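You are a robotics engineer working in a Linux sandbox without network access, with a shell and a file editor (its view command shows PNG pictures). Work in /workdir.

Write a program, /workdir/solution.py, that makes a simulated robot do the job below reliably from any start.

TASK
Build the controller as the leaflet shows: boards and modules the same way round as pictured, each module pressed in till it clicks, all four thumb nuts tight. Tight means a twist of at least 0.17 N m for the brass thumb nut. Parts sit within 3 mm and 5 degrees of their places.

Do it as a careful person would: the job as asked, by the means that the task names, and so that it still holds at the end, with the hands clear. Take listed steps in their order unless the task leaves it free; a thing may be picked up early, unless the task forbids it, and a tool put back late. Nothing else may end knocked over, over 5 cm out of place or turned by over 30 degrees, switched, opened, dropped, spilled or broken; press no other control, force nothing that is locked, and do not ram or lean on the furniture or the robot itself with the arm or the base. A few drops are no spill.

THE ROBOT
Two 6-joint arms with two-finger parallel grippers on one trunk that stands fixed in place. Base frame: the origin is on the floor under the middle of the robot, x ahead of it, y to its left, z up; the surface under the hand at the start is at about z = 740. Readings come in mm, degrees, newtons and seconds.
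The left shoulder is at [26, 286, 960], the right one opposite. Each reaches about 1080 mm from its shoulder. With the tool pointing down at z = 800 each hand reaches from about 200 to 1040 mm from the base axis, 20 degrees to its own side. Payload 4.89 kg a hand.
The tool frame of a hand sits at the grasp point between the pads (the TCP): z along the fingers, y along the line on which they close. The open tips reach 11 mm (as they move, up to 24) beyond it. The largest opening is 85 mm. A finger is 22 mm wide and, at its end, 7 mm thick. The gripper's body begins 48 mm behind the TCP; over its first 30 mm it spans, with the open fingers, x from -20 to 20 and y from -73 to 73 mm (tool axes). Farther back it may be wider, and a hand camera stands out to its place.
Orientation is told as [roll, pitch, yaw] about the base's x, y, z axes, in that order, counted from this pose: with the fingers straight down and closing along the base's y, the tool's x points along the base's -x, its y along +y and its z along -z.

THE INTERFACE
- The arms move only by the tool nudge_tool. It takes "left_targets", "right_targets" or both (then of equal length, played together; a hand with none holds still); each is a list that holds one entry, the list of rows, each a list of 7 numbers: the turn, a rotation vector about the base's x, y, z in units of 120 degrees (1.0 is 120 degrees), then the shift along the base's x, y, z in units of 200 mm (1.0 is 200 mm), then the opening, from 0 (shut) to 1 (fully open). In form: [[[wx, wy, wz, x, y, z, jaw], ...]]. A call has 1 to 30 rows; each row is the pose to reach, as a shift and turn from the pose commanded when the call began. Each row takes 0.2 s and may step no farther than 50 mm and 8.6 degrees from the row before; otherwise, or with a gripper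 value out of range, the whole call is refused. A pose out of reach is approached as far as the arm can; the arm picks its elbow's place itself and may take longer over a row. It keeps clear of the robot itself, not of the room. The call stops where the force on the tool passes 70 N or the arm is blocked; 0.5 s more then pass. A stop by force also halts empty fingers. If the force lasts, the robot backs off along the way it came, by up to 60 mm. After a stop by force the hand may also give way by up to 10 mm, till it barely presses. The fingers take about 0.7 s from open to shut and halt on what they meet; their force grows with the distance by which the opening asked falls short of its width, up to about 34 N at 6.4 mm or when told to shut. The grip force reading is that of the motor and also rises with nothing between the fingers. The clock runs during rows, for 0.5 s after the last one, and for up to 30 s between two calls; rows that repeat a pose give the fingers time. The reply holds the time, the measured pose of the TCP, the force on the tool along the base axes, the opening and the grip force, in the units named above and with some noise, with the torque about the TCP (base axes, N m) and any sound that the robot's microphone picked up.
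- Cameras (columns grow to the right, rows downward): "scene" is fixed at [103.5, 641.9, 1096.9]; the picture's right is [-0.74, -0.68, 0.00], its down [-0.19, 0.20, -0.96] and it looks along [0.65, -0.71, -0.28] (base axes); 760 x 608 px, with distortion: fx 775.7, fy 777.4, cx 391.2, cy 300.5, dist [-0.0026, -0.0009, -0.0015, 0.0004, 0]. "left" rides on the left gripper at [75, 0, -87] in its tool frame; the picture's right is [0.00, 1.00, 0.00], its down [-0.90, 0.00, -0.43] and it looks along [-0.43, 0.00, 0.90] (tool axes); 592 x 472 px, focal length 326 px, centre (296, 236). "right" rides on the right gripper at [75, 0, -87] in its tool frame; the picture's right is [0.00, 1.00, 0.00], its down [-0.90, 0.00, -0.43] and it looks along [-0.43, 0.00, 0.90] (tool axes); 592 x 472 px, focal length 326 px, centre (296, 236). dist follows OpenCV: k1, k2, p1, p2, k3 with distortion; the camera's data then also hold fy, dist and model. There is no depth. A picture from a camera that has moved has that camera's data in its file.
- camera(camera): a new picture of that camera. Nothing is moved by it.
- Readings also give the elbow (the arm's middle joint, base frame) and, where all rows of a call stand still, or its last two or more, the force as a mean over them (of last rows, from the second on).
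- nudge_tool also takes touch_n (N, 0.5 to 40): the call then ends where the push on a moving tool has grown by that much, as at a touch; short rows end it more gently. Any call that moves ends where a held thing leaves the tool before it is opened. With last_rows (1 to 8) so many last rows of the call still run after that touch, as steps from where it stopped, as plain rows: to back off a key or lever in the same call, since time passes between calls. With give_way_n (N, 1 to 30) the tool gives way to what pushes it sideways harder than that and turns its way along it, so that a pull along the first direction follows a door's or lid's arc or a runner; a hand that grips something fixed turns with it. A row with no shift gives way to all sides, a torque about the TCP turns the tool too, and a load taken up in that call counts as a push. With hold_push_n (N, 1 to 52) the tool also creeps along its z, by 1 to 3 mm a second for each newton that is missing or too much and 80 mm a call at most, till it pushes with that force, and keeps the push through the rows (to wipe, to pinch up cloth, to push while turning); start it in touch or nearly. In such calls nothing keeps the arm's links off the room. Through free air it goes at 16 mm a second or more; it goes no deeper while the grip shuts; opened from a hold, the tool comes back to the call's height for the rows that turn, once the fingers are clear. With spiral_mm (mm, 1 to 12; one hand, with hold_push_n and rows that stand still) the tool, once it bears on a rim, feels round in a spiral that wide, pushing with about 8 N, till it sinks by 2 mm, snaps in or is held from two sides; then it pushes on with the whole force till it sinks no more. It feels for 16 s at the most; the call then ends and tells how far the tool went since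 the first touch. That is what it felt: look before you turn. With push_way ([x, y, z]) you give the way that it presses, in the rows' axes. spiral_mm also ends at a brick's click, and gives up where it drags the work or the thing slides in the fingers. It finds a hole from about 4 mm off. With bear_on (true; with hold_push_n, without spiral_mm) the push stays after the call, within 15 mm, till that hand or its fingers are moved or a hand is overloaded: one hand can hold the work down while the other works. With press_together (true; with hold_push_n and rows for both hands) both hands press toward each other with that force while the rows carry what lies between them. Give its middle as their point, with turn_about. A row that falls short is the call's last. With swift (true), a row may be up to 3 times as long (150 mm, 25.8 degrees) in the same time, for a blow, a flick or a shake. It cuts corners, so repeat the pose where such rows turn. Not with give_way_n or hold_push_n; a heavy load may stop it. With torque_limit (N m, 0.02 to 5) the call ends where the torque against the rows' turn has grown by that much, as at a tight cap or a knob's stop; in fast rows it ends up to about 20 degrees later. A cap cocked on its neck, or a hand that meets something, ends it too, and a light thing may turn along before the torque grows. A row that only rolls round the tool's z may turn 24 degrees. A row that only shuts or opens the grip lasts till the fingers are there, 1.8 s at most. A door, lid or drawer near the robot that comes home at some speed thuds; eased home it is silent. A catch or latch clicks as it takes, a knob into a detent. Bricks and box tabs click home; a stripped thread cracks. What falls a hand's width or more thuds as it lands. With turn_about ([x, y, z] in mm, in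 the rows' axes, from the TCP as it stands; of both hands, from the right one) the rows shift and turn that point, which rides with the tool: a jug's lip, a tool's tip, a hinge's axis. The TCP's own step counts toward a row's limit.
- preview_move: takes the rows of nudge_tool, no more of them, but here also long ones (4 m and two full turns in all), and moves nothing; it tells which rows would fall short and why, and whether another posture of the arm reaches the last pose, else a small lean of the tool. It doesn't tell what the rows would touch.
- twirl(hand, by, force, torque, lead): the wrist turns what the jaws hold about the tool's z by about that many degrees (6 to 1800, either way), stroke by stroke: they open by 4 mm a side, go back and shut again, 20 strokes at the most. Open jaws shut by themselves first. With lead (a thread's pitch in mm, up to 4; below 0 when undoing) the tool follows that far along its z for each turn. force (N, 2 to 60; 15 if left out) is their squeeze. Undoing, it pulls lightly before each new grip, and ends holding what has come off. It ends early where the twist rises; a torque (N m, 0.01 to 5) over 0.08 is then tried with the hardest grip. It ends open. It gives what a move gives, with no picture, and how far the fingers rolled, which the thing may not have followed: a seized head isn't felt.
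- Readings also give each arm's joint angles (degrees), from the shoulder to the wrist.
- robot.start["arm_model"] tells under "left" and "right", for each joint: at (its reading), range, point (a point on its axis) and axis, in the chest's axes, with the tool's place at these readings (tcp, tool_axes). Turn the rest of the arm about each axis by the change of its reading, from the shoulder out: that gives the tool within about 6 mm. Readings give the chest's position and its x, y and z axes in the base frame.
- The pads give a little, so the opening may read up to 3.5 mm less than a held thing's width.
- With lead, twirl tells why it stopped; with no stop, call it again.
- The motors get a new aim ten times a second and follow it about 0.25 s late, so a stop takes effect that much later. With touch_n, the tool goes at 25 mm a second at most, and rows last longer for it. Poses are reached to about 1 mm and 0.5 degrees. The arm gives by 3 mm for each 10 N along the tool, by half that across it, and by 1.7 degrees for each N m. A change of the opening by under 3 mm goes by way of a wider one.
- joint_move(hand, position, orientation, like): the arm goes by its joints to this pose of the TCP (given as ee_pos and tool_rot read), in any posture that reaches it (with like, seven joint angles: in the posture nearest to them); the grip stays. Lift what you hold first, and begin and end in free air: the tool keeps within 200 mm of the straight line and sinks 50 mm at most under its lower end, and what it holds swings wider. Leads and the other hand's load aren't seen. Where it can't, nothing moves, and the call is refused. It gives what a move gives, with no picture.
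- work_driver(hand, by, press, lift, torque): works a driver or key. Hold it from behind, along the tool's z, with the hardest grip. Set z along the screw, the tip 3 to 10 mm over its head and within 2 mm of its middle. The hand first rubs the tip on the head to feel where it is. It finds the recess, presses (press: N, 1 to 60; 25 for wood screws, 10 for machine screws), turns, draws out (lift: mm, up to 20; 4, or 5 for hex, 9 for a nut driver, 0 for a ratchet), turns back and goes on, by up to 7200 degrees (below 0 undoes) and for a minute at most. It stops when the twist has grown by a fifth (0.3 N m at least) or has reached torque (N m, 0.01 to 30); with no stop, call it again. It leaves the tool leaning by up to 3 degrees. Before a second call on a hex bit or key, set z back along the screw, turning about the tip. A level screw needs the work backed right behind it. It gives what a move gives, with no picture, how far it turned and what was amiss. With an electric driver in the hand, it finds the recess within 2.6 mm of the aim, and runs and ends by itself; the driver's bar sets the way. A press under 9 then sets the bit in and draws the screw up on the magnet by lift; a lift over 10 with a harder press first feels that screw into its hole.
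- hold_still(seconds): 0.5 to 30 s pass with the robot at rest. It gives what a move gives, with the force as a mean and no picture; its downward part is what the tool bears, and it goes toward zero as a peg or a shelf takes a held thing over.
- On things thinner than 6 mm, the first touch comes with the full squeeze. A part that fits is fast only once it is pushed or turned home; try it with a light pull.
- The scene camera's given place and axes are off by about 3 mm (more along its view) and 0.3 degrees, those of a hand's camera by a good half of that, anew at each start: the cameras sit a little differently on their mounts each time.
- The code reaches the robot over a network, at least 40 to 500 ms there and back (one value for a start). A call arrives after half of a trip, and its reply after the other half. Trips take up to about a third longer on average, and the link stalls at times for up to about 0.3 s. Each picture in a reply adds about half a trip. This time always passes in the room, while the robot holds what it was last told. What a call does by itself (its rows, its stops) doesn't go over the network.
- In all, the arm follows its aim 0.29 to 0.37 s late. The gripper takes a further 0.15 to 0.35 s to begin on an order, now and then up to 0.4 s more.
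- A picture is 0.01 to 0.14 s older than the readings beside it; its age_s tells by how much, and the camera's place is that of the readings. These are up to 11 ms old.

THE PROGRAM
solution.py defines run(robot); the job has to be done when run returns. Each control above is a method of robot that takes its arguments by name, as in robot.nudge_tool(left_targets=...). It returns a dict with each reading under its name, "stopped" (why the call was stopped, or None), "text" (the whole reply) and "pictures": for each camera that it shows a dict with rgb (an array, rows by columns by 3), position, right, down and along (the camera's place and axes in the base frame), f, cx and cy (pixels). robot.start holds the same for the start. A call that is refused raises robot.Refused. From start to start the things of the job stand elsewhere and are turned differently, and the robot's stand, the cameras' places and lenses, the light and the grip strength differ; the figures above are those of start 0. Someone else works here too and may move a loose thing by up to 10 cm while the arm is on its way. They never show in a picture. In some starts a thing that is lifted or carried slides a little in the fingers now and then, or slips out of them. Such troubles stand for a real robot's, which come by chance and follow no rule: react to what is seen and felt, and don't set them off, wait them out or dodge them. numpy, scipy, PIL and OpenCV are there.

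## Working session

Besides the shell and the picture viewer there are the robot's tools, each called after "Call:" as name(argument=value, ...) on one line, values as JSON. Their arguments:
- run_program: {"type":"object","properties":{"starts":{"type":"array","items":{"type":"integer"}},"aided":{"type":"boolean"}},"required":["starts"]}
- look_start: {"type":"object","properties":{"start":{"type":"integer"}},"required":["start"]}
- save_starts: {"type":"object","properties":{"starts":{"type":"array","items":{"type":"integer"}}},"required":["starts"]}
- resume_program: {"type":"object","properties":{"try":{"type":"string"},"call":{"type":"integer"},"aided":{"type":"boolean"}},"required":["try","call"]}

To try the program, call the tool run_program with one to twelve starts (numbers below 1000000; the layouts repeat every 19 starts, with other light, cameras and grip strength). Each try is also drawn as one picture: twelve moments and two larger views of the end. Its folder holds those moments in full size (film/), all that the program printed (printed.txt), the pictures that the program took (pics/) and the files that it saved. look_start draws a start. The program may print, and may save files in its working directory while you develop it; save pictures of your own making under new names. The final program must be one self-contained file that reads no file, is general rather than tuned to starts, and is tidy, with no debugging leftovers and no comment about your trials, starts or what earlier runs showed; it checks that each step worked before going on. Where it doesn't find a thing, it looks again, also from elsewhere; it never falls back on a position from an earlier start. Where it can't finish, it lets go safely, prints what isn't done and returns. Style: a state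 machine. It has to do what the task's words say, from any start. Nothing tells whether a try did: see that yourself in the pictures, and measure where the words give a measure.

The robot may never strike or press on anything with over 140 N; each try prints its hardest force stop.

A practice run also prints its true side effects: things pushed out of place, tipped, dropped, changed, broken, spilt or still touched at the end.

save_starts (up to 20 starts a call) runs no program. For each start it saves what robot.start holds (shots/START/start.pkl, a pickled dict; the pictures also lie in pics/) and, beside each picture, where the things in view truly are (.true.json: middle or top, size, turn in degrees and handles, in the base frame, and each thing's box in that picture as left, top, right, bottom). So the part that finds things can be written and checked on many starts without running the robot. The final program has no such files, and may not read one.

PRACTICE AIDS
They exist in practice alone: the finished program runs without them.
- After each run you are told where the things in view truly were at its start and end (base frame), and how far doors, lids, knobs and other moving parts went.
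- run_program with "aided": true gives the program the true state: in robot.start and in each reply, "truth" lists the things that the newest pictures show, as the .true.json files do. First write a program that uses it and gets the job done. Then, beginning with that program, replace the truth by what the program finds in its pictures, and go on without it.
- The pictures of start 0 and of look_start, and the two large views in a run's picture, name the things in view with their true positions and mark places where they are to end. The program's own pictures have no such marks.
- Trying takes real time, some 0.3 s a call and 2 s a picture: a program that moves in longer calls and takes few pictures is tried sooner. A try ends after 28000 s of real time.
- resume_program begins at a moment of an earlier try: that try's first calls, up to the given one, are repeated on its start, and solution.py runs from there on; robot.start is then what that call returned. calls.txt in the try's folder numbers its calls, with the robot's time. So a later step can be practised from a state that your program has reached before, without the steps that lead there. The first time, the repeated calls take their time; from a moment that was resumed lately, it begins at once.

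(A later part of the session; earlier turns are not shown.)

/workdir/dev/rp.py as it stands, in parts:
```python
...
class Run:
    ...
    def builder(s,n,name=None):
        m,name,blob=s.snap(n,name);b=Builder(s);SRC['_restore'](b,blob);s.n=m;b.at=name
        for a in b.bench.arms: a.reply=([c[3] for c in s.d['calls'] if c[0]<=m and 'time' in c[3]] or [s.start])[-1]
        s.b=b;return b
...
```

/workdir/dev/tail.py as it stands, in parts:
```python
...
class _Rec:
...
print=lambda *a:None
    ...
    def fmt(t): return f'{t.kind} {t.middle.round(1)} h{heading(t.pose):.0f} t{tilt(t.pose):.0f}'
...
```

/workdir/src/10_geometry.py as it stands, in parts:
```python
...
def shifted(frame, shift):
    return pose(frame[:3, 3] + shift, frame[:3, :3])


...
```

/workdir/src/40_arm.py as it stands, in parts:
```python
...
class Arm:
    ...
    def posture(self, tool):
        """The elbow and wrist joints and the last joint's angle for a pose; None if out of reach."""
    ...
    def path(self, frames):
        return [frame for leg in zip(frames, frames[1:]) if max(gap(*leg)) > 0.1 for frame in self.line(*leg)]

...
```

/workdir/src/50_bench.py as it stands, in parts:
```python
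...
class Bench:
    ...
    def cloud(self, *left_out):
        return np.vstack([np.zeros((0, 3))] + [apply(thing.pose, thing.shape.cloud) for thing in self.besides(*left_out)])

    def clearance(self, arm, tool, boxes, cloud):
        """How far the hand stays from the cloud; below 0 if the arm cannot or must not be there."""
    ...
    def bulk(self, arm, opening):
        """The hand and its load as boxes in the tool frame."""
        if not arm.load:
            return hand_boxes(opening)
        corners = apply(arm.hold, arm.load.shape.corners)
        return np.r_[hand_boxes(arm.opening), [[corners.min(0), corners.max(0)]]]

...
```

```bash
cd /workdir && cat src/70_*; cat dev/rp.py; cat dev/tr.sh
```

```text
# ---------------------------------------------------------------------------
# The state machine
# ---------------------------------------------------------------------------

OVERVIEWS = {'left': np.array([520.0, 120.0, 1080.0]), 'right': np.array([520.0, -330.0, 1080.0])}
CALIBRATION_TURNS = ((120, 15), (60, 0), (0, -20), (0, 15), (-65, 15), (-130, 0))
PRESS_FORCE = 17.0
NUT_PITCH = 0.8
# The twist asked for in one round after another (N m). A weak grip slips before the highest.
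NUT_TORQUES = (0.25, 0.25, 0.25, 0.23, 0.21, 0.19)
MAX_SETBACKS = 12


class Builder:
    """Each state is a method that does its work, checks it, and gives the next state."""

    def __init__(self, robot):
        self.robot = robot
        self.bench = Bench([Arm(robot, 'left'), Arm(robot, 'right')])
        self.uncalibrated = list(self.bench.arms)
        self.steps = list(STEPS)
        self.plan = None
        self.last_seen = None
        self.placed = False
        self.setbacks = self.misses = self.sweeps = 0

    def run(self):
        state = self.decide
        while state:
            try:
                state = state()
            except (Trouble, self.robot.Refused) as trouble:
                print(f'Setback in {state.__name__}: {trouble}')
                self.setbacks += 1
                state = None if self.setbacks > MAX_SETBACKS + 6 else self.recover
        print('Not done: ' + ', '.join(step[0] for step in self.steps) if self.steps else 'The controller is built.')

    @property
    def kind(self):
        return self.steps[0][0]

    @property
    def support(self):
        return self.bench.all(self.steps[0][1])[0]

    @property
    def seat(self):
        return self.support.pose @ pose(self.steps[0][2])

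    @property
    def entry(self):
        """How far above its seat the part meets the socket's rim or the stud's tip."""
        return (STUD_TIP if self.support.kind == 'base' else SOCKET_RIM) - self.steps[0][2][2]

    @property
    def fitting(self):
        """The state that gets this step's part onto its seat."""
        if self.support.kind != 'base':
            return self.press_in
        return self.start_nut if self.kind == 'nut' else self.slide_on

    @property
    def arm(self):
        return self.plan.arm

    @property
    def height(self):
        """How far the held part is above its goal."""
        return (self.arm.tool @ self.arm.hold - self.plan.goal)[2, 3]

    def holding_at(self, height):
        """The tool's pose that holds the part so far above its goal."""
        return shifted(self.plan.goal, height * Z) @ inverse(self.arm.hold)

    def decide(self):
        if self.setbacks > MAX_SETBACKS or not self.steps:
            return self.finish
        if not self.bench.fitted:
            return self.survey
        if self.uncalibrated:
            return self.calibrate
        if self.plan and self.arm.load:
            return self.carry
        if self.placed:
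            return self.check
        if self.last_seen is not None:
            return self.look_nearby
        return self.approach if self.sweeps and self.bench.loose(self.kind) else self.sweep

    def survey(self):
        """From high up, find the base, what stands in the way, and the walls."""
        bench, views = self.bench, []
        for offset in ((0, 0, 0), (-50, 90, -20), (60, -50, -50)):
            for arm, pitch in itertools.product(bench.arms, (5, -25)):
                arm.move(pose(OVERVIEWS[arm.side] + offset, tool_axes(0, pitch)), opening=WIDE_OPEN, dwell=1)
                views.append(arm.look())
            bench.search(views, FIXTURES)
            if bench.all('base') and bench.all('leaflet'):
                break
        if not bench.all('base'):
            raise Trouble('the base is not to be seen')
        bench.map_table(views)
        bench.search(views, ('power board', 'logic board'))
        bench.fitted = bench.all('base')
        return self.decide

    def calibrate(self):
        """Seen from several sides, the base tells how a camera sits on its hand."""
        bench, arm, base, views = self.bench, self.uncalibrated[0], self.bench.fitted[0], []
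        bench.make_way_for(arm)
        for yaw, pitch in CALIBRATION_TURNS:
            like = pose(axes=tool_axes(yaw * np.sign(arm.shoulder[1]), pitch))
            views.append(bench.look_at(arm, base.pose[:3, 3] + 15 * Z, 225, like=like))
        fit(base, views, LEVEL, search=(16, 12, 10))
        fit(base, views, LEVEL, search=WIDE_SEARCH, calibrate=True)
        if abs(base.pose[2, 3] - bench.table) < 2.5:
            base.pose = at_height(base.pose, bench.table)
            fit(base, views, STANDING, search=FINE_SEARCH, calibrate=True)
        if min(Match(base, [view]).edges for view in views) < 0.6:
            arm.mount_error[:] = np.eye(4)
            bench.forget(bench.fitted.pop())
            raise Trouble('the views of the base do not agree')
        bench.table = base.pose[2, 3]
        self.uncalibrated.remove(arm)
        return self.decide

    def sweep(self):
        """Look over the whole table for the parts that are lacking, each time from other places."""
        bench = self.bench
        stagger, distance = ((0, 330), (0.5, 280), (0.25, 240), (0.75, 300))[self.sweeps % 4]
        self.sweeps += 1
        rows = np.arange(250 - 140 * stagger - bench.walls[2], 450, 0.85 * distance)
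        columns = np.arange(bench.walls[0] - 160 + 100 * stagger, 380 - 100 * stagger, -0.6 * distance)
        views = []
        for index, y in enumerate(rows):
            arm = bench.nearest_arm(Y * y)
            bench.make_way_for(arm)
            for x in columns[::1 if index % 2 else -1]:
                like = pose(axes=tool_axes(-80 * stagger * np.sign(arm.shoulder[1]), 8))
                with contextlib.suppress(NoWay):
                    views.append(bench.look_at(arm, np.array([x, y, bench.table]), distance, like=like))
        bench.search(views)
        if not bench.loose(self.kind):
            raise Trouble(f'no {self.kind} is to be seen')
        return self.decide

    def look_nearby(self):
        """Look from two sides for a part that has left its place or the hand."""
        bench, point, views = self.bench, self.last_seen * [1, 1, 0] + self.bench.table * Z, []
        arm, self.last_seen = bench.nearest_arm(point), None
        bench.make_way_for(arm)
        for distance in (300, 240):
            other_eye = views[0].camera[:3, 3] if views else None
            views.append(bench.look_at(arm, point, distance, unlike=other_eye))
        bench.update(views, [self.kind])
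        return self.decide

    def approach(self):
        """Choose a part and a grasp, go there, and measure the part from two sides."""
        bench = self.bench
        at_the_seat = [part for part in bench.loose(self.kind) if np.linalg.norm((part.pose - self.seat)[:2, 3]) < 40]
        plan = self.plan = self.choose(at_the_seat or bench.loose(self.kind))
        bench.make_way_for(plan.arm)
        bench.failed_picks.append(plan.pick)
        views = [bench.look_at(plan.arm, plan.part.middle, 170 + plan.part.shape.radius, plan.opening,
                               like=plan.hover, unlike=apply(plan.hover, CAMERA_PLACE))]
        bench.update(views)
        part = None
        if plan.part in bench.things:
            bench.go(plan.arm, plan.hover, plan.opening)
            part = bench.measure(plan.part, views + [plan.arm.look()])
        if part is None:
            self.last_seen = plan.part.middle if bench.lacking(self.kind) else None
            raise Trouble(f'the {self.kind} is no longer where it was')
        bench.failed_picks.pop()
        self.plan = self.choose([part])
        if self.plan.final and self.fitting == self.slide_on and gap(part.pose, self.seat)[0] < 3:
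            self.placed = True
            return self.check
        if self.arm is not plan.arm or (np.array(gap(self.plan.hover, plan.hover)) > (25, 35)).any():
            raise Trouble(f'the {self.kind} lies otherwise than it seemed')
        return self.grasp

    def choose(self, parts):
        """The best plan for one of the parts. Where there is none, they are to be looked at again."""
        plan = best_plan(self.bench, parts, self.seat)
        if plan is None:
            self.lose(parts[0])
            raise Trouble(f'no hand can get at the {self.kind}')
        return plan

    def lose(self, part):
        self.bench.forget(part)
        self.last_seen, self.placed = part.middle, False

    def grasp(self):
        plan, arm = self.plan, self.arm
        arm.jaw = plan.opening
        arm.settle(backed_off(plan.pick, HOVER - 10))
        arm.move(backed_off(arm.aim, 10 - HOVER), step=5, dwell=1, touch_n=5)
        self.bench.failed_picks.append(plan.pick)
        if gap(arm.tool, plan.pick)[0] > 3:
            raise Trouble('the fingers met something on their way down')
        arm.set_jaws(0)
        if not -4 < arm.opening - plan.width < 2:
            raise Trouble(f'the fingers did not shut on the {self.kind}')
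        self.bench.failed_picks.pop()
        missed_by = (inverse(arm.tool) @ plan.pick)[:3, 3] * [1, 0, 1]
        arm.load, arm.hold = plan.part, shifted(inverse(plan.grasp), missed_by)
        self.misses, arm.clicked = 0, False
        arm.move(backed_off(arm.aim, HOVER), step=20)
        return self.carry

    def carry(self):
        """Bring the part over its goal, and measure the goal and how the part lies in the hand."""
        bench, plan, arm = self.bench, self.plan, self.arm
        if not plan.final:
            bench.go(arm, self.holding_at(20))
            self.measure_hold(arm.look())
            arm.settle(self.holding_at(6))
            return self.set_down
        above = self.holding_at(self.entry + 25)
        between = (self.support.pose + plan.goal)[:3, 3] / 2
        views = [bench.look_at(arm, between, 280 if plan.part.shape.large else 240, like=above)]
        self.follow_controller(views)
        bench.go(arm, self.holding_at(self.entry + 25))
        views.append(arm.look())
        self.measure_hold(views[-1])
        if self.follow_controller(views) > 4:
            raise Trouble('the controller has moved')
        arm.settle(self.holding_at(self.entry + 4))
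        return self.fitting

    def measure_hold(self, view):
        arm, part = self.arm, self.arm.load
        if not arm.holds(self.plan.width):
            raise Trouble(f'the {self.kind} has left the hand')
        held, tried = part.pose, []
        slack = BOARD_IN_HAND if part.shape.large else PART_IN_HAND
        for slid in (0, 4, 8):
            part.pose = shifted(held, -slid * Z)
            fit(part, [view], slack, pivot=backed_off(arm.tool, -18))
            tried.append((Match(part, [view]).edges - 0.01 * slid, part.pose))
        edges, part.pose = max(tried, key=lambda entry: entry[0])
        if part.shape.large and edges < 0.45 and self.plan.final:
            self.plan.turn_back()
            raise Trouble(f'the {self.kind} is not held as it should be')
        if part.shape.large or (np.array(gap(held, part.pose)) > (2.5, 4)).any():
            arm.hold = inverse(arm.tool) @ part.pose

    def follow_controller(self, views):
        """Find the controller in the views and keep the goal on it. Gives how far the goal has moved."""
        before = self.plan.goal
        self.plan.goal = self.bench.locate(self.support, views, self.arm) @ before
        return gap(before, self.plan.goal)[0]

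    def press_in(self):
        """Push the module into its socket till it clicks, or as far as the grip allows."""
        arm = self.arm
        arm.push(PRESS_FORCE)
        if not arm.clicked and self.height > self.entry / 2:
            arm.feel_for_hole(PRESS_FORCE)
        if not arm.clicked and self.height > self.entry - 1.5:
            self.miss(f'the {self.kind} did not enter its socket')
        return self.release

    def slide_on(self):
        """Ease a board or a spacer over the tips of the studs, and lower it till it rests."""
        arm = self.arm
        arm.move(shifted(arm.aim, -9 * Z), step=1.5, dwell=2)
        if arm.force[2] > 4:
            arm.feel_for_hole(8)
        for _ in range(3):
            if 1.5 < self.height < self.entry - 2:
                arm.move(shifted(arm.aim, -Z * (self.height + 3)), step=5, touch_n=10)
        if self.height > 3.5:
            self.miss(f'the {self.kind} did not go down the studs')
        return self.release

    def start_nut(self):
        """Set the nut on its stud and take the thread with one long stroke."""
        arm = self.arm
        arm.move(shifted(arm.aim, -7 * Z), step=1.5, dwell=2)
        arm.push(6)
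        if self.height > self.entry - 0.5 or self.misses:
            arm.feel_for_hole(8)
            arm.push(6)
        start, axis = arm.aim, (arm.aim @ arm.hold)[:3, 3]
        stroke = np.arange(8, min(290, WRIST_LIMIT - arm.posture(start)[1]), 8)
        jammed = arm.play([(shifted(turned_about(start, axis, turn(Z, -angle)), -Z * NUT_PITCH * angle / 360), 0)
                           for angle in stroke], torque_limit=0.15)
        if jammed or not arm.is_held_back():
            arm.move(start)
            self.miss('the nut did not take the thread')
        return self.release

    def miss(self, what):
        """Lift the part off for another try; after several, it goes back to be grasped anew."""
        self.arm.move(at_height(self.arm.aim, self.holding_at(self.entry + 25)[2, 3]), step=15)
        self.misses += 1
        if self.misses == 3:
            self.plan.turn_back()
        raise Trouble(what)

    def set_down(self):
        """Lower the part till it touches what is under it."""
        self.setbacks += 1
        self.arm.move(shifted(self.arm.aim, -Z * (self.height + 10)), step=2, touch_n=3)
        return self.release

    def release(self):
        arm, plan = self.arm, self.plan
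        plan.part.pose = arm.tool @ arm.hold
        arm.move(at_height(arm.aim, arm.tool[2, 3]))
        arm.set_jaws(plan.width + RELEASE_PLAY)
        arm.load, self.placed = None, plan.final
        arm.move(backed_off(arm.aim, HOVER), step=20, dwell=1)
        return self.decide

    def check(self):
        """See that the part sits where it belongs, if need be from a second side."""
        bench, part = self.bench, self.plan.part
        view = bench.look_at(self.arm, part.middle, 240) if part.shape.large else self.arm.look()
        if not (self.is_seated(view)
                or self.is_seated(bench.look_at(self.arm, part.middle, 220, unlike=view.camera[:3, 3]))):
            self.lose(part)
            raise Trouble(f'the {self.kind} is not at its place')
        if self.fitting == self.press_in and not self.arm.clicked:
            return self.press_home
        return self.tighten if self.kind == 'nut' else self.tick_off

    def is_seated(self, view):
        part = self.plan.part
        if not part.shape.large:
            self.follow_controller([view])
        part.pose = at_height(self.plan.goal, (part.pose if self.kind == 'nut' else self.seat)[2, 3])
        seen, match = self.bench.refitted(part, [view])
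        part.pose = seen.pose
        return match.confirms and np.linalg.norm((part.pose - self.seat)[:2, 3]) < 3

    def press_home(self):
        """Press on the module's top with the shut fingertips till it clicks."""
        arm, part = self.arm, self.plan.part
        top = pose(apply(part.pose, Z * part.shape.size[2]), (self.plan.goal @ self.plan.grasp)[:3, :3])
        self.bench.go(arm, backed_off(top, tip_reach(0) + 20), arm.jaw)
        arm.set_jaws(0)
        arm.settle(backed_off(top, tip_reach(0) + 3))
        arm.push(2 * PRESS_FORCE)
        arm.move(backed_off(top, tip_reach(0) + 20), step=10)
        if not arm.clicked:
            self.lose(part)
            raise Trouble(f'the {self.kind} does not click')
        return self.tick_off

    def tighten(self):
        """Run the nut down its stud till the twist has risen to the torque."""
        arm, nut = self.arm, self.plan.part
        tool = pose(apply(nut.pose, self.plan.grasp[:3, 3]), TOOL_DOWN)
        tool = pose(tool[:3, 3], tool_axes(arm.posture(tool)[1] + 60))
        self.bench.go(arm, backed_off(tool, HOVER), self.plan.width + RELEASE_PLAY + 4)
        for torque in NUT_TORQUES:
            arm.settle(tool)
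            reply = arm.twirl(by=1080, torque=torque, lead=NUT_PITCH)
            gap_left = max(0, (nut.pose - self.seat)[2, 3] - NUT_PITCH * reply['fingers rolled'] / 360)
            nut.pose = at_height(nut.pose, self.seat[2, 3] + gap_left)
            if 'torque' in str(reply['stopped']) and gap_left < 2.5:
                arm.move(backed_off(arm.aim, HOVER), step=20)
                return self.tick_off
            tool = at_height(pose(arm.tool[:3, 3], tool[:3, :3]), (nut.pose @ self.plan.grasp)[2, 3])
        raise Trouble('the nut does not get tight')

    def tick_off(self):
        self.bench.fitted.append(self.plan.part)
        self.bench.failed_picks.clear()
        self.steps.pop(0)
        self.setbacks, self.placed = 0, False
        return self.decide

    def recover(self):
        """Get the hand free, and note a part that has slipped out of it."""
        if self.plan:
            arm = self.arm
            if arm.load:
                arm.set_jaws(0)
                if not arm.holds(self.plan.width):
                    self.bench.forget(arm.load)
                    arm.load, self.last_seen = None, arm.tool[:3, 3]
            elif arm.jaw == 0:
                arm.set_jaws(max(arm.opening + RELEASE_PLAY, self.plan.opening))
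            if not arm.load and arm.tool[2, 3] < self.bench.table + 100:
                arm.move(backed_off(arm.tool, HOVER), step=20)
        return self.decide

    def finish(self):
        """Put back what is still held, and take the hands away."""
        if self.plan and self.arm.load:
            self.plan.turn_back()
            return self.carry if self.setbacks <= MAX_SETBACKS + 1 else self.set_down
        for arm in self.bench.arms:
            self.bench.make_way_for(arm)
        return None


def run(robot):
    cv2.setNumThreads(1)
    Builder(robot).run()
"""offline replay helpers: r=Run('009_start0'); b=r.builder(callno); v=r.view(n,b)"""
from dev.geo import *
from dev.data import load_src
import sys,time
SRC=load_src();exec(compile(open('/workdir/dev/tail.py').read(),'/workdir/dev/tail.py','exec'),SRC);SRC.pop('print');globals().update(SRC);cv2.setNumThreads(1)
COL=np.array([(255,0,0),(0,0,255),(0,170,0),(170,0,200),(255,255,0),(255,120,0),(0,0,0),(200,255,255),(130,130,150),(255,150,200),(0,255,255),(150,110,70),(255,0,255)])
def labels(v):
    p=v.paints.astype(np.float32)*np.r_[[1]*7,.9,.95,.8,1.5,.9,1.1];im=np.where(p.max(2)[...,None]>.4,COL[p.argmax(2)],255);im[~v.free]//=2;return im
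def draw(v,things,k=1):
    im=up(v.raw.copy(),k)
    for t in things:
        i,_=t.shape.edges(apply(inverse(t.pose),v.camera[:3,3]));P=apply(t.pose,t.shape.points[i]);uv=((v.project(P[v.shows(P,[o for o in things if o is not t])])+.5)*k).astype(int)
        im[uv[:,1],uv[:,0]]=(0,255,255)
        if t.shape.large or k>2: im[uv[:,1]+1,uv[:,0]]=im[uv[:,1],uv[:,0]+1]=(255,0,255)
    return im
def zoom(v,t,r=40,k=4,things=None):
    u=(v.project(t.middle if hasattr(t,'middle') else np.array(t,float))*k).clip(0,v.size*k-1);return cv2.getRectSubPix(draw(v,things if things is not None else [t],k),(2*r*k,2*r*k),(round(u[0])+.5,round(u[1])+.5))
def fmt(t): return f'{t.kind} {t.middle.round(1)} h{heading(t.pose):.0f} t{tilt(t.pose):.0f}'
def fm(m): return f'({m.paints:.2f},{m.edges:.2f},looks {m.looks:.2f},q {m.quality:.2f},s {m.score:.0f},{m.good})'
class Run:
    class Refused(Exception): pass
    def __init__(s,name):
        s.dir=sorted(glob.glob(f'/workdir/runs/{name}' if '_' in str(name) else f'/workdir/runs/*_start{name}'))[-1];s.d=pickle.load(open(s.dir+'/rec.pkl','rb'));s.start=s.d['start'];s.calls={c[0]:c for c in s.d['calls']};s.n=0
        s.files=dict(zip(sorted(s.d['looks']),sorted([f for f in glob.glob(s.dir+'/pics/*.png') if int(f.split('/')[-1].split('_')[0])>0],key=lambda f:int(f.split('/')[-1].split('_')[0]))[-len(s.d['looks']):]))
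    def pic(s,n):
        f=s.files[n];p=json.load(open(f[:-3]+'json'));p['rgb']=cv2.imread(f)[...,::-1].copy();return p
    def _next(s,name,k):
        s.n+=1;c=s.calls[s.n];assert c[1]==name,(s.n,c[1],name);r=dict(c[3])
        if name=='camera': r['pictures']={k['camera']:s.pic(s.n)}
        return r
    def nudge_tool(s,**k): return s._next('nudge_tool',k)
    def camera(s,**k): return s._next('camera',k)
    def twirl(s,**k): return s._next('twirl',k)
    def snap(s,n,name=None): return [x for x in s.d['snaps'] if x[0]<=n and (name is None or x[1]==name)][-1]
    def builder(s,n,name=None):
        m,name,blob=s.snap(n,name);b=Builder(s);SRC['_restore'](b,blob);s.n=m;b.at=name
        for a in b.bench.arms: a.reply=([c[3] for c in s.d['calls'] if c[0]<=m and 'time' in c[3]] or [s.start])[-1]
        s.b=b;return b
    def view(s,n):
        side,tool,op=s.d['looks'][n];p=s.pic(n);v=View(p,hand_in_view(tool,op),[a for a in s.b.bench.arms if a.side==side][0].mount_error);v.raw=p['rgb'];v.n=n;return v
    def views(s,a,b): return [s.view(n) for n in sorted(s.d['looks']) if a<=n<=b]
    def truth(s,n): return [(t['name'],t['centre'],t['yaw'],t['tilt']) for t in s.calls[n][3].get('truth',[])]
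#!/bin/bash
# tr.sh run from to [grep -v pattern]
awk -v a=$2 -v b=$3 '{ if (match($0,/#[0-9]+/)) n=substr($0,RSTART+1,RLENGTH-1)+0; if (n>=a && n<=b) print }' /workdir/runs/$1/trace.txt | grep -v -E "${4:-^  (carry|release|recover) |locate}" | sed -E 's/ +/ /g; s/ cpu [0-9.]+//; s/\[ /[/g; s/ \]/]/g' | cut -c1-210
```

```bash
cd /workdir && dev/tr.sh 015_start14 385 420 | head -50; echo ======; dev/tr.sh 015_start22 495 515 | head -30; echo =====; dev/tr.sh 015_start15 480 510 | head -30; cat dev/tail.py
```

```text
 #386 twirl stop=the twist at the wrist rose to the torque asked for heard=None F=[-0.5, 0.7, 0.9] w=36.4 at=[766.3, -72.4, 832.2] 818.0
DONE 10 nut t=717
 approach #387 t=717 right nut [874.8 -289. 746.4] h-13 t0 w24/38 final=True lean 0 cost 10.0 err [186.8 -91. -3.6] yaw -7.1 tilt 0.0/0
 grasp #391 t=726 w 24.1
 !! TROUBLE carry #399 the right arm has no place to look from
 !! TROUBLE carry #400 the right arm has no place to look from
 !! TROUBLE carry #401 the right arm has no place to look from
 !! TROUBLE carry #402 the right arm has no place to look from
 !! TROUBLE carry #403 the right arm has no place to look from
 !! TROUBLE carry #404 the right arm has no place to look from
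 !! TROUBLE carry #405 the right arm has no place to look from
 !! TROUBLE carry #406 the right arm has no place to look from
 !! TROUBLE carry #407 the right arm has no place to look from
 !! TROUBLE carry #408 the right arm has no place to look from
 !! TROUBLE carry #409 the right arm has no place to look from
 !! TROUBLE carry #410 the right arm has no place to look from
 !! TROUBLE carry #411 the right arm has no place to look from
 finish #412 t=815
 !! TROUBLE carry #412 there is no free way for the right arm
 finish #413 t=817
 set_down #413 t=817 height 0.0 F [-0.2 -0.2 0.3]
 #414 nudge_tool stop=touch heard=None F=[-0.2, -0.2, 0.3] w=24.1 at=[874.8, -289.0, 768.1] 
 finish #417 t=826
 !! TROUBLE finish #417 there is no free way for the right arm
 finish #418 t=828
END t=832 real 1634 left 7 calls 419 mem 275
======
 #497 twirl stop=the twist at the wrist rose to the torque asked for heard=None F=[-0.8, -1.2, -0.8] w=35.9 at=[573.1, -82.5, 836.0] 841.0
DONE 12 nut t=1336
 approach #498 t=1336 right nut [848.7 -281.1 746.4] h-3 t0 w24/38 final=False lean 18 cost 6.8 err [275.7 -198.1 -64.6] yaw -3.4 tilt 0.0/0
 grasp #502 t=1344 w 23.7
 !! TROUBLE carry #510 there is no free way for the right arm
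 !! TROUBLE carry #511 there is no free way for the right arm
 !! TROUBLE carry #512 there is no free way for the right arm
 !! TROUBLE carry #513 there is no free way for the right arm
 !! TROUBLE carry #514 there is no free way for the right arm
 !! TROUBLE carry #515 there is no free way for the right arm
=====
 check #486 t=1162 off [0.1 -0.1 3.] err [31.6 -78.4 3.4] yaw 4.1 tilt 0.0/0
 tighten #487 t=1162
 #494 twirl stop=None heard=None F=[0.0, -0.1, 0.0] w=35.5 at=[801.3, 51.4, 835.2] 1080.0
 #500 twirl stop=the twist at the wrist rose to the torque asked for heard=None F=[0.2, 0.5, -0.3] w=35.5 at=[801.0, 51.8, 831.7] 845.0
DONE 12 nut t=1318
 approach #501 t=1318 right nut [801.6 51.6 811.4] h-101 t0 w24/38 final=True lean 0 cost 8.5 err [31.6 -78.4 0.4] yaw 4.1 tilt 0.0/0
 !! TROUBLE approach #501 no hand can get at the nut
 look_nearby #501 t=1318 lacking {} odd 
 approach #505 t=1336 right nut [801.6 51.6 811.4] h-101 t0 w24/38 final=True lean 0 cost 8.5 err [31.6 -78.4 0.4] yaw 4.1 tilt 0.0/0
 !! TROUBLE approach #505 no hand can get at the nut
 look_nearby #505 t=1336 lacking {} odd 
 approach #509 t=1352 right nut [801.6 51.6 811.4] h-101 t0 w24/38 final=True lean 0 cost 8.5 err [31.6 -78.4 0.4] yaw 4.1 tilt 0.0/0
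 !! TROUBLE approach #509 no hand can get at the nut
 look_nearby #509 t=1352 lacking {} odd 


# ---- development recorder ----
import pickle as _pk, time as _tm, traceback as _tb
np.set_printoptions(suppress=True, linewidth=200, precision=2)
_KIND={'controller base':'base','power board':'power board','logic board':'logic board','long red spacer':'spacer','motor driver module':'driver','plug-in relay':'relay','blade fuse':'fuse','processor module':'processor','radio module':'radio','terminal plug':'plug','brass thumb nut':'nut'}
class _Rec:
    def __init__(s,r): s.r=r;s.start=r.start;s.Refused=r.Refused;s.n=0;s.calls=[];s.t=0;s.truth=[];s.out=[];s.snaps=[];s.looks={}
    def say(s,*a): s.out.append(' '.join(str(x) for x in a))
    def __getattr__(s,name):
        def f(**k):
            s.n+=1
            try: r=getattr(s.r,name)(**k)
            except s.Refused as e: s.calls.append((s.n,name,k,{'refused':str(e)}));s.say('   REFUSED',s.n,e);raise
            s.calls.append((s.n,name,k,{a:b for a,b in r.items() if a!='pictures'}));s.t=r.get('time',s.t)
            if name=='camera' and 'truth' in r: s.truth=r['truth']
            side=k.get('hand') or ('left' if 'left_targets' in k else 'right')
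            if r.get('stopped') or r.get('heard') or name=='twirl' or 'spiral_mm' in k: s.say(f'      #{s.n} {"SPIRAL" if "spiral_mm" in k else name} stop={str(r.get("stopped")).split("hand): ")[-1][:60].replace("the force on the tool changed by as much as was asked; the c","touch")} heard={r.get("heard")} F={r.get(side+"_ft_force")} w={r.get(side+"_gripper_width")} at={r.get(side+"_ee_pos")}',r.get('fingers rolled',''))
            return r
        return f
    def err(s,t):
        c=[x for x in s.truth if _KIND.get(x['name'])==t.kind]
        if not c: return ''
        x=min(c,key=lambda x:np.linalg.norm(t.middle-x['centre']));P=apply(t.pose,t.shape.corners)
        return f'err {(t.middle-x["centre"]).round(1)} yaw {wrap(heading(t.pose)-x["yaw"],REPEATS.get(t.kind,360)):.1f} tilt {tilt(t.pose):.1f}/{x["tilt"]}'
def _snap(b):
    B=b.bench;T=list(B.things);p=b.plan
    if p and p.part not in T: T=T+[p.part]
    ix=lambda t:None if t is None else T.index(t)
    simple=lambda o,skip:{k:v for k,v in vars(o).items() if k not in skip}
    return _pk.dumps(dict(things=[(t.kind,t.pose) for t in T],n=len(B.things),fitted=[ix(t) for t in B.fitted],bench=simple(B,('arms','things','fitted')),
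        arms=[dict(simple(a,('robot','reply','load')),load=ix(a.load)) for a in B.arms],unc=[B.arms.index(a) for a in b.uncalibrated],
        b=simple(b,('robot','bench','uncalibrated','plan')),plan=p and dict(simple(p,('arm','part')),arm=B.arms.index(p.arm),part=ix(p.part))))
def _restore(b,blob):
    d=_pk.loads(blob);B=b.bench;T=[Thing(*t) for t in d['things']];B.things=T[:d['n']];B.fitted=[T[i] for i in d['fitted']];vars(B).update(d['bench'])
    for a,x in zip(B.arms,d['arms']): vars(a).update(x);a.load=None if x['load'] is None else T[x['load']]
    b.uncalibrated=[B.arms[i] for i in d['unc']];vars(b).update(d['b'])
    if d['plan']: p=b.plan=Plan.__new__(Plan);vars(p).update(d['plan']);p.arm=B.arms[p.arm];p.part=T[p.part]
print=lambda *a:None
_LIMIT=3000;_STOP=None;_RESUME=None
def run(robot):
    cv2.setNumThreads(1);R=_Rec(robot);b=Builder(R);t00=_tm.time()
    def fmt(t): return f'{t.kind} {t.middle.round(1)} h{heading(t.pose):.0f} t{tilt(t.pose):.0f}'
    def state(name,f):
        def g(self):
            c0=_tm.process_time();R.snaps.append((R.n,name,_snap(self)))
            if name!='decide': R.say(f'  {name} #{R.n} t={R.t:.0f}' if name!='tick_off' else f'DONE {len(STEPS)-len(self.steps)} {self.kind} t={R.t:.0f}')
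            i=len(R.out)-1
            if name=='decide' and _STOP is not None and len(STEPS)-len(self.steps)>=_STOP: return self.finish
            if name=='decide' and R.t>_LIMIT: R.say('TIME GUARD');return None
            try: return f(self)
            except Trouble as e: R.say('   !! TROUBLE',name,f'#{R.n}',e);raise
            finally:
                x=f' cpu {_tm.process_time()-c0:.1f}';p=self.plan;B=self.bench
                if name=='survey': x+=f' walls {B.walls} bare {len(B.bare)} '+'; '.join(map(fmt,B.things))
                if name=='calibrate' and B.fitted: x+=f' table {B.table:.1f} {fmt(B.fitted[0])} '+R.err(B.fitted[0])+str([a.mount_error[:3,3].round(1) for a in B.arms])
                if name in('sweep','look_nearby'): x+=' lacking '+str({k:B.lacking(k) for k in SHAPES if B.lacking(k)})+' odd '+'; '.join(fmt(t) for t in B.things if tilt(t.pose)>12 and t.kind!='leaflet')
                if name=='approach' and p: x+=f' {p.arm.side} {fmt(p.part)} w{p.width:.0f}/{p.opening:.0f} final={p.final} lean {180-tilt(p.pick):.0f} cost {p.cost:.1f} '+R.err(p.part)
                if name in('press_in','slide_on','start_nut','set_down','lower') and p.arm.load: x+=f' height {self.height:.1f} F {p.arm.force}'
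                if name=='grasp': x+=f' w {p.arm.opening}'
                if name=='check': x+=f' off {(p.part.pose-p.goal)[:3,3].round(1)} '+R.err(p.part)
                if name not in('decide','tick_off'): R.out[i]+=x
                open('trace.txt','w').write('\n'.join(R.out)+'\n')
        g.__name__=name;return g
    for name,f in list(vars(Builder).items()):
        if callable(f) and f.__code__.co_argcount==1 and name not in('run',): setattr(Builder,name,state(name,f))
    look=Arm.look
    def look2(a):
        v=look(a);R.looks[R.n]=(a.side,a.tool,a.opening);v.n=R.n;return v
    Arm.look=look2
    mh=Builder.measure_hold
    def mh2(self,v,*a,**k):
        h=self.arm.hold;e0=R.err(self.arm.load);r=mh(self,v,*a,**k);m=Match(self.arm.load,[v]);c=self.arm.load.shape.middle
        h2=inverse(self.arm.tool)@self.arm.load.pose;R.say(f'      hold #{v.n} {self.arm.load.kind} {"" if h is self.arm.hold else "TAKEN"} d {(apply(h2,c)-apply(h,c)).round(1)} r {turn_vector(h2[:3,:3]@h[:3,:3].T)[1]:.1f} m {m.paints:.2f},{m.edges:.2f} before {e0} after',R.err(self.arm.load));return r
    Builder.measure_hold=mh2
    hb=Arm.is_held_back
    def hb2(a):
        r=hb(a);c=R.calls[-2][3];R.say('      pull',r,c[a.side+'_mean force'],[x[3][a.side+'_ee_pos'][2] for x in R.calls[-3:]]);return r
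    Arm.is_held_back=hb2
    lo=Bench.locate
    def lo2(self,s,views,*a,**k):
        p=s.pose;r=lo(self,s,views,*a,**k);m=Match(s,views[-1:],self.besides(s))
        R.say(f'      locate #{views[-1].n} {s.kind} d {(s.pose-p)[:2,3].round(1)} {heading(r):.1f} m {m.paints:.2f},{m.edges:.2f},{m.looks:.2f}',R.err(s));return r
    Bench.locate=lo2
    try:
        if _RESUME: _restore(b,_RESUME[2]);R.n=_RESUME[0];first=[getattr(b,_RESUME[1])];dec=b.decide;b.decide=lambda:(vars(b).pop('decide'),first[0])[1]
        b.run()
    except Exception: R.say(_tb.format_exc())
    finally:
        import resource
        R.say(f'END t={R.t:.0f} real {_tm.time()-t00:.0f} cpu {_tm.process_time():.0f} left {len(b.steps)} calls {R.n} mem {resource.getrusage(0).ru_maxrss//1000}')
        open('trace.txt','w').write('\n'.join(R.out)+'\n');_pk.dump(dict(calls=R.calls,snaps=R.snaps,looks=R.looks,start={k:v for k,v in R.start.items() if k!='pictures'}),open('rec.pkl','wb'))
```

```bash
cd /workdir && export OMP_NUM_THREADS=1 && cat > /tmp/t.py <<'E'
import sys;sys.path.insert(0,'/workdir')
from dev.rp import *
for name,n,st in (('015_start14',399,'carry'),('015_start22',510,'carry'),('015_start15',501,'approach')):
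    r=Run(name);b=r.builder(n,st);B=b.bench
    print(name,B.walls,B.table)
    for t in B.things:
        if t not in B.fitted or t.kind=='base': print('   ',fmt(t))
    a=b.arm;print(a.aim.round(2),a.posture(a.aim))
    if a.load:
        boxes=B.bulk(a,a.opening);cloud=B.cloud(a.load)
        for dz in (-38,0,10,20,40,60,80):
          for dx in (0,-20,-50):
            f=shifted(a.aim,[dx,0,dz]);print(dz,dx,B.clearance(a,f,boxes,cloud),a.posture(f) is not None,end=' | ')
          print()
E
python /tmp/t.py
```

```text
015_start14 [1040.  603.  648.] 740.0000210952145
    leaflet [894.    1.3 876.3] h-90 t60
    base [688.2 -42.5 778.8] h-171 t0
    tray [ 676.3 -252.7  751.2] h-90 t0
    radio [646.6  83.3 750.5] h174 t2
    plug [ 777.  -243.2  756.5] h-111 t0
    plug [752.1 617.4 745.6] h131 t89
    nut [ 595.3 -264.8  750.9] h-2 t4
    nut [ 688.  -197.5  750.8] h-3 t3
    processor [ 512.5 -274.8  751. ] h161 t3
    nut [ 874.8 -289.   746.4] h-13 t0
[[  -0.73    0.69    0.    874.79]
 [   0.69    0.73    0.   -288.5 ]
 [   0.      0.     -1.    806.37]
 [   0.      0.      0.      1.  ]] (array([[ 411.57, -421.4 , 1198.44],
       [ 773.57, -422.83, 1048.21],
       [ 774.1 , -288.84, 1048.21],
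       [ 874.1 , -289.24, 1048.49]]), np.float64(43.07492135337836))
-38 0 -1.0 True | -38 -20 -1.0 True | -38 -50 -1.0 True | 
0 0 14.718441736708185 True | 0 -20 7.904950598238033 True | 0 -50 8.719438258445042 True | 
10 0 10.660801978083784 True | 10 -20 7.886711449381007 True | 10 -50 11.792166648868628 True | 
20 0 8.3147081672043 True | 20 -20 7.868651867239309 True | 20 -50 15.715520199802151 True | 
40 0 7.494899471030651 True | 40 -20 8.094120337972267 True | 40 -50 22.90134173030325 True | 
60 0 7.438253551240854 True | 60 -20 11.157372418262181 True | 60 -50 30.0 True | 
80 0 7.754401938248174 True | 80 -20 18.64923225415354 True | 80 -50 30.0 True | 
015_start22 [998. 600. 645.] 740.0000460387062
    leaflet [869.7  -9.5 878.4] h-90 t60
    base [615.5 -11.4 778.8] h-90 t0
    tray [ 626.3 -252.2  752.4] h-102 t0
    radio [ 714.1 -356.   754.1] h-45 t3
    plug [ 796.3 -394.3  752.1] h-175 t2
    plug [ 427.6 -307.9  752.7] h-135 t0
    processor [ 627.1 -423.9  750.6] h39 t1
    nut [ 848.7 -281.1  746.4] h-3 t0
[[  -0.79    0.55   -0.26  863.35]
 [   0.52    0.84    0.17 -290.22]
 [   0.31   -0.     -0.95  803.32]
 [   0.      0.      0.      1.  ]] (array([[ 441.08, -439.95, 1146.97],
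       [ 822.97, -459.84, 1060.59],
       [ 829.93, -326.05, 1060.59],
       [ 926.03, -331.05, 1033.54]]), np.float64(29.11140280566068))
-38 0 -1.0 True | -38 -20 -1.0 True | -38 -50 -1.0 True | 
0 0 23.048612753408914 True | 0 -20 17.250399611146648 True | 0 -50 0.22270511704692808 True | 
10 0 23.260353824354418 True | 10 -20 13.030002616641568 True | 10 -50 0.23581880921938136 True | 
20 0 23.79527306721092 True | 20 -20 9.148357055175339 True | 20 -50 1.9467750688672671 True | 
40 0 15.166638218985755 True | 40 -20 3.5008539888999866 True | 40 -50 7.248253172859291 True | 
60 0 7.724387332290363 True | 60 -20 0.0 True | 60 -50 12.730464874204046 True | 
80 0 2.1797052917087663 True | 80 -20 4.614281044586335 True | 80 -50 17.999165566005527 True | 
015_start15 [1097.  648.  594.] 740.0000324737143
    leaflet [971.   25.6 877.8] h-88 t60
    base [719.1  64.1 778.8] h22 t0
    tray [ 727.2 -200.9  754.4] h-90 t0
    radio [ 491.9 -201.2  750.4] h-174 t1
    plug [ 776.5 -153.3  757.5] h124 t1
    plug [ 531.3 -362.7  750.7] h-37 t3
    nut [ 697.4 -279.3  751.8] h-1 t2
    processor [699.  -68.4 750.6] h-67 t5
[[ -0.99  -0.11  -0.01 801.38]
 [ -0.11   0.99  -0.    51.97]
 [  0.01  -0.    -1.   869.7 ]
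 [  0.     0.     0.     1.  ]] (array([[ 408.76, -266.79, 1148.79],
       [ 766.14, -109.8 , 1112.84],
       [ 712.25,   12.87, 1112.84],
       [ 803.81,   53.09, 1111.74]]), np.float64(17.51454135074088))
```

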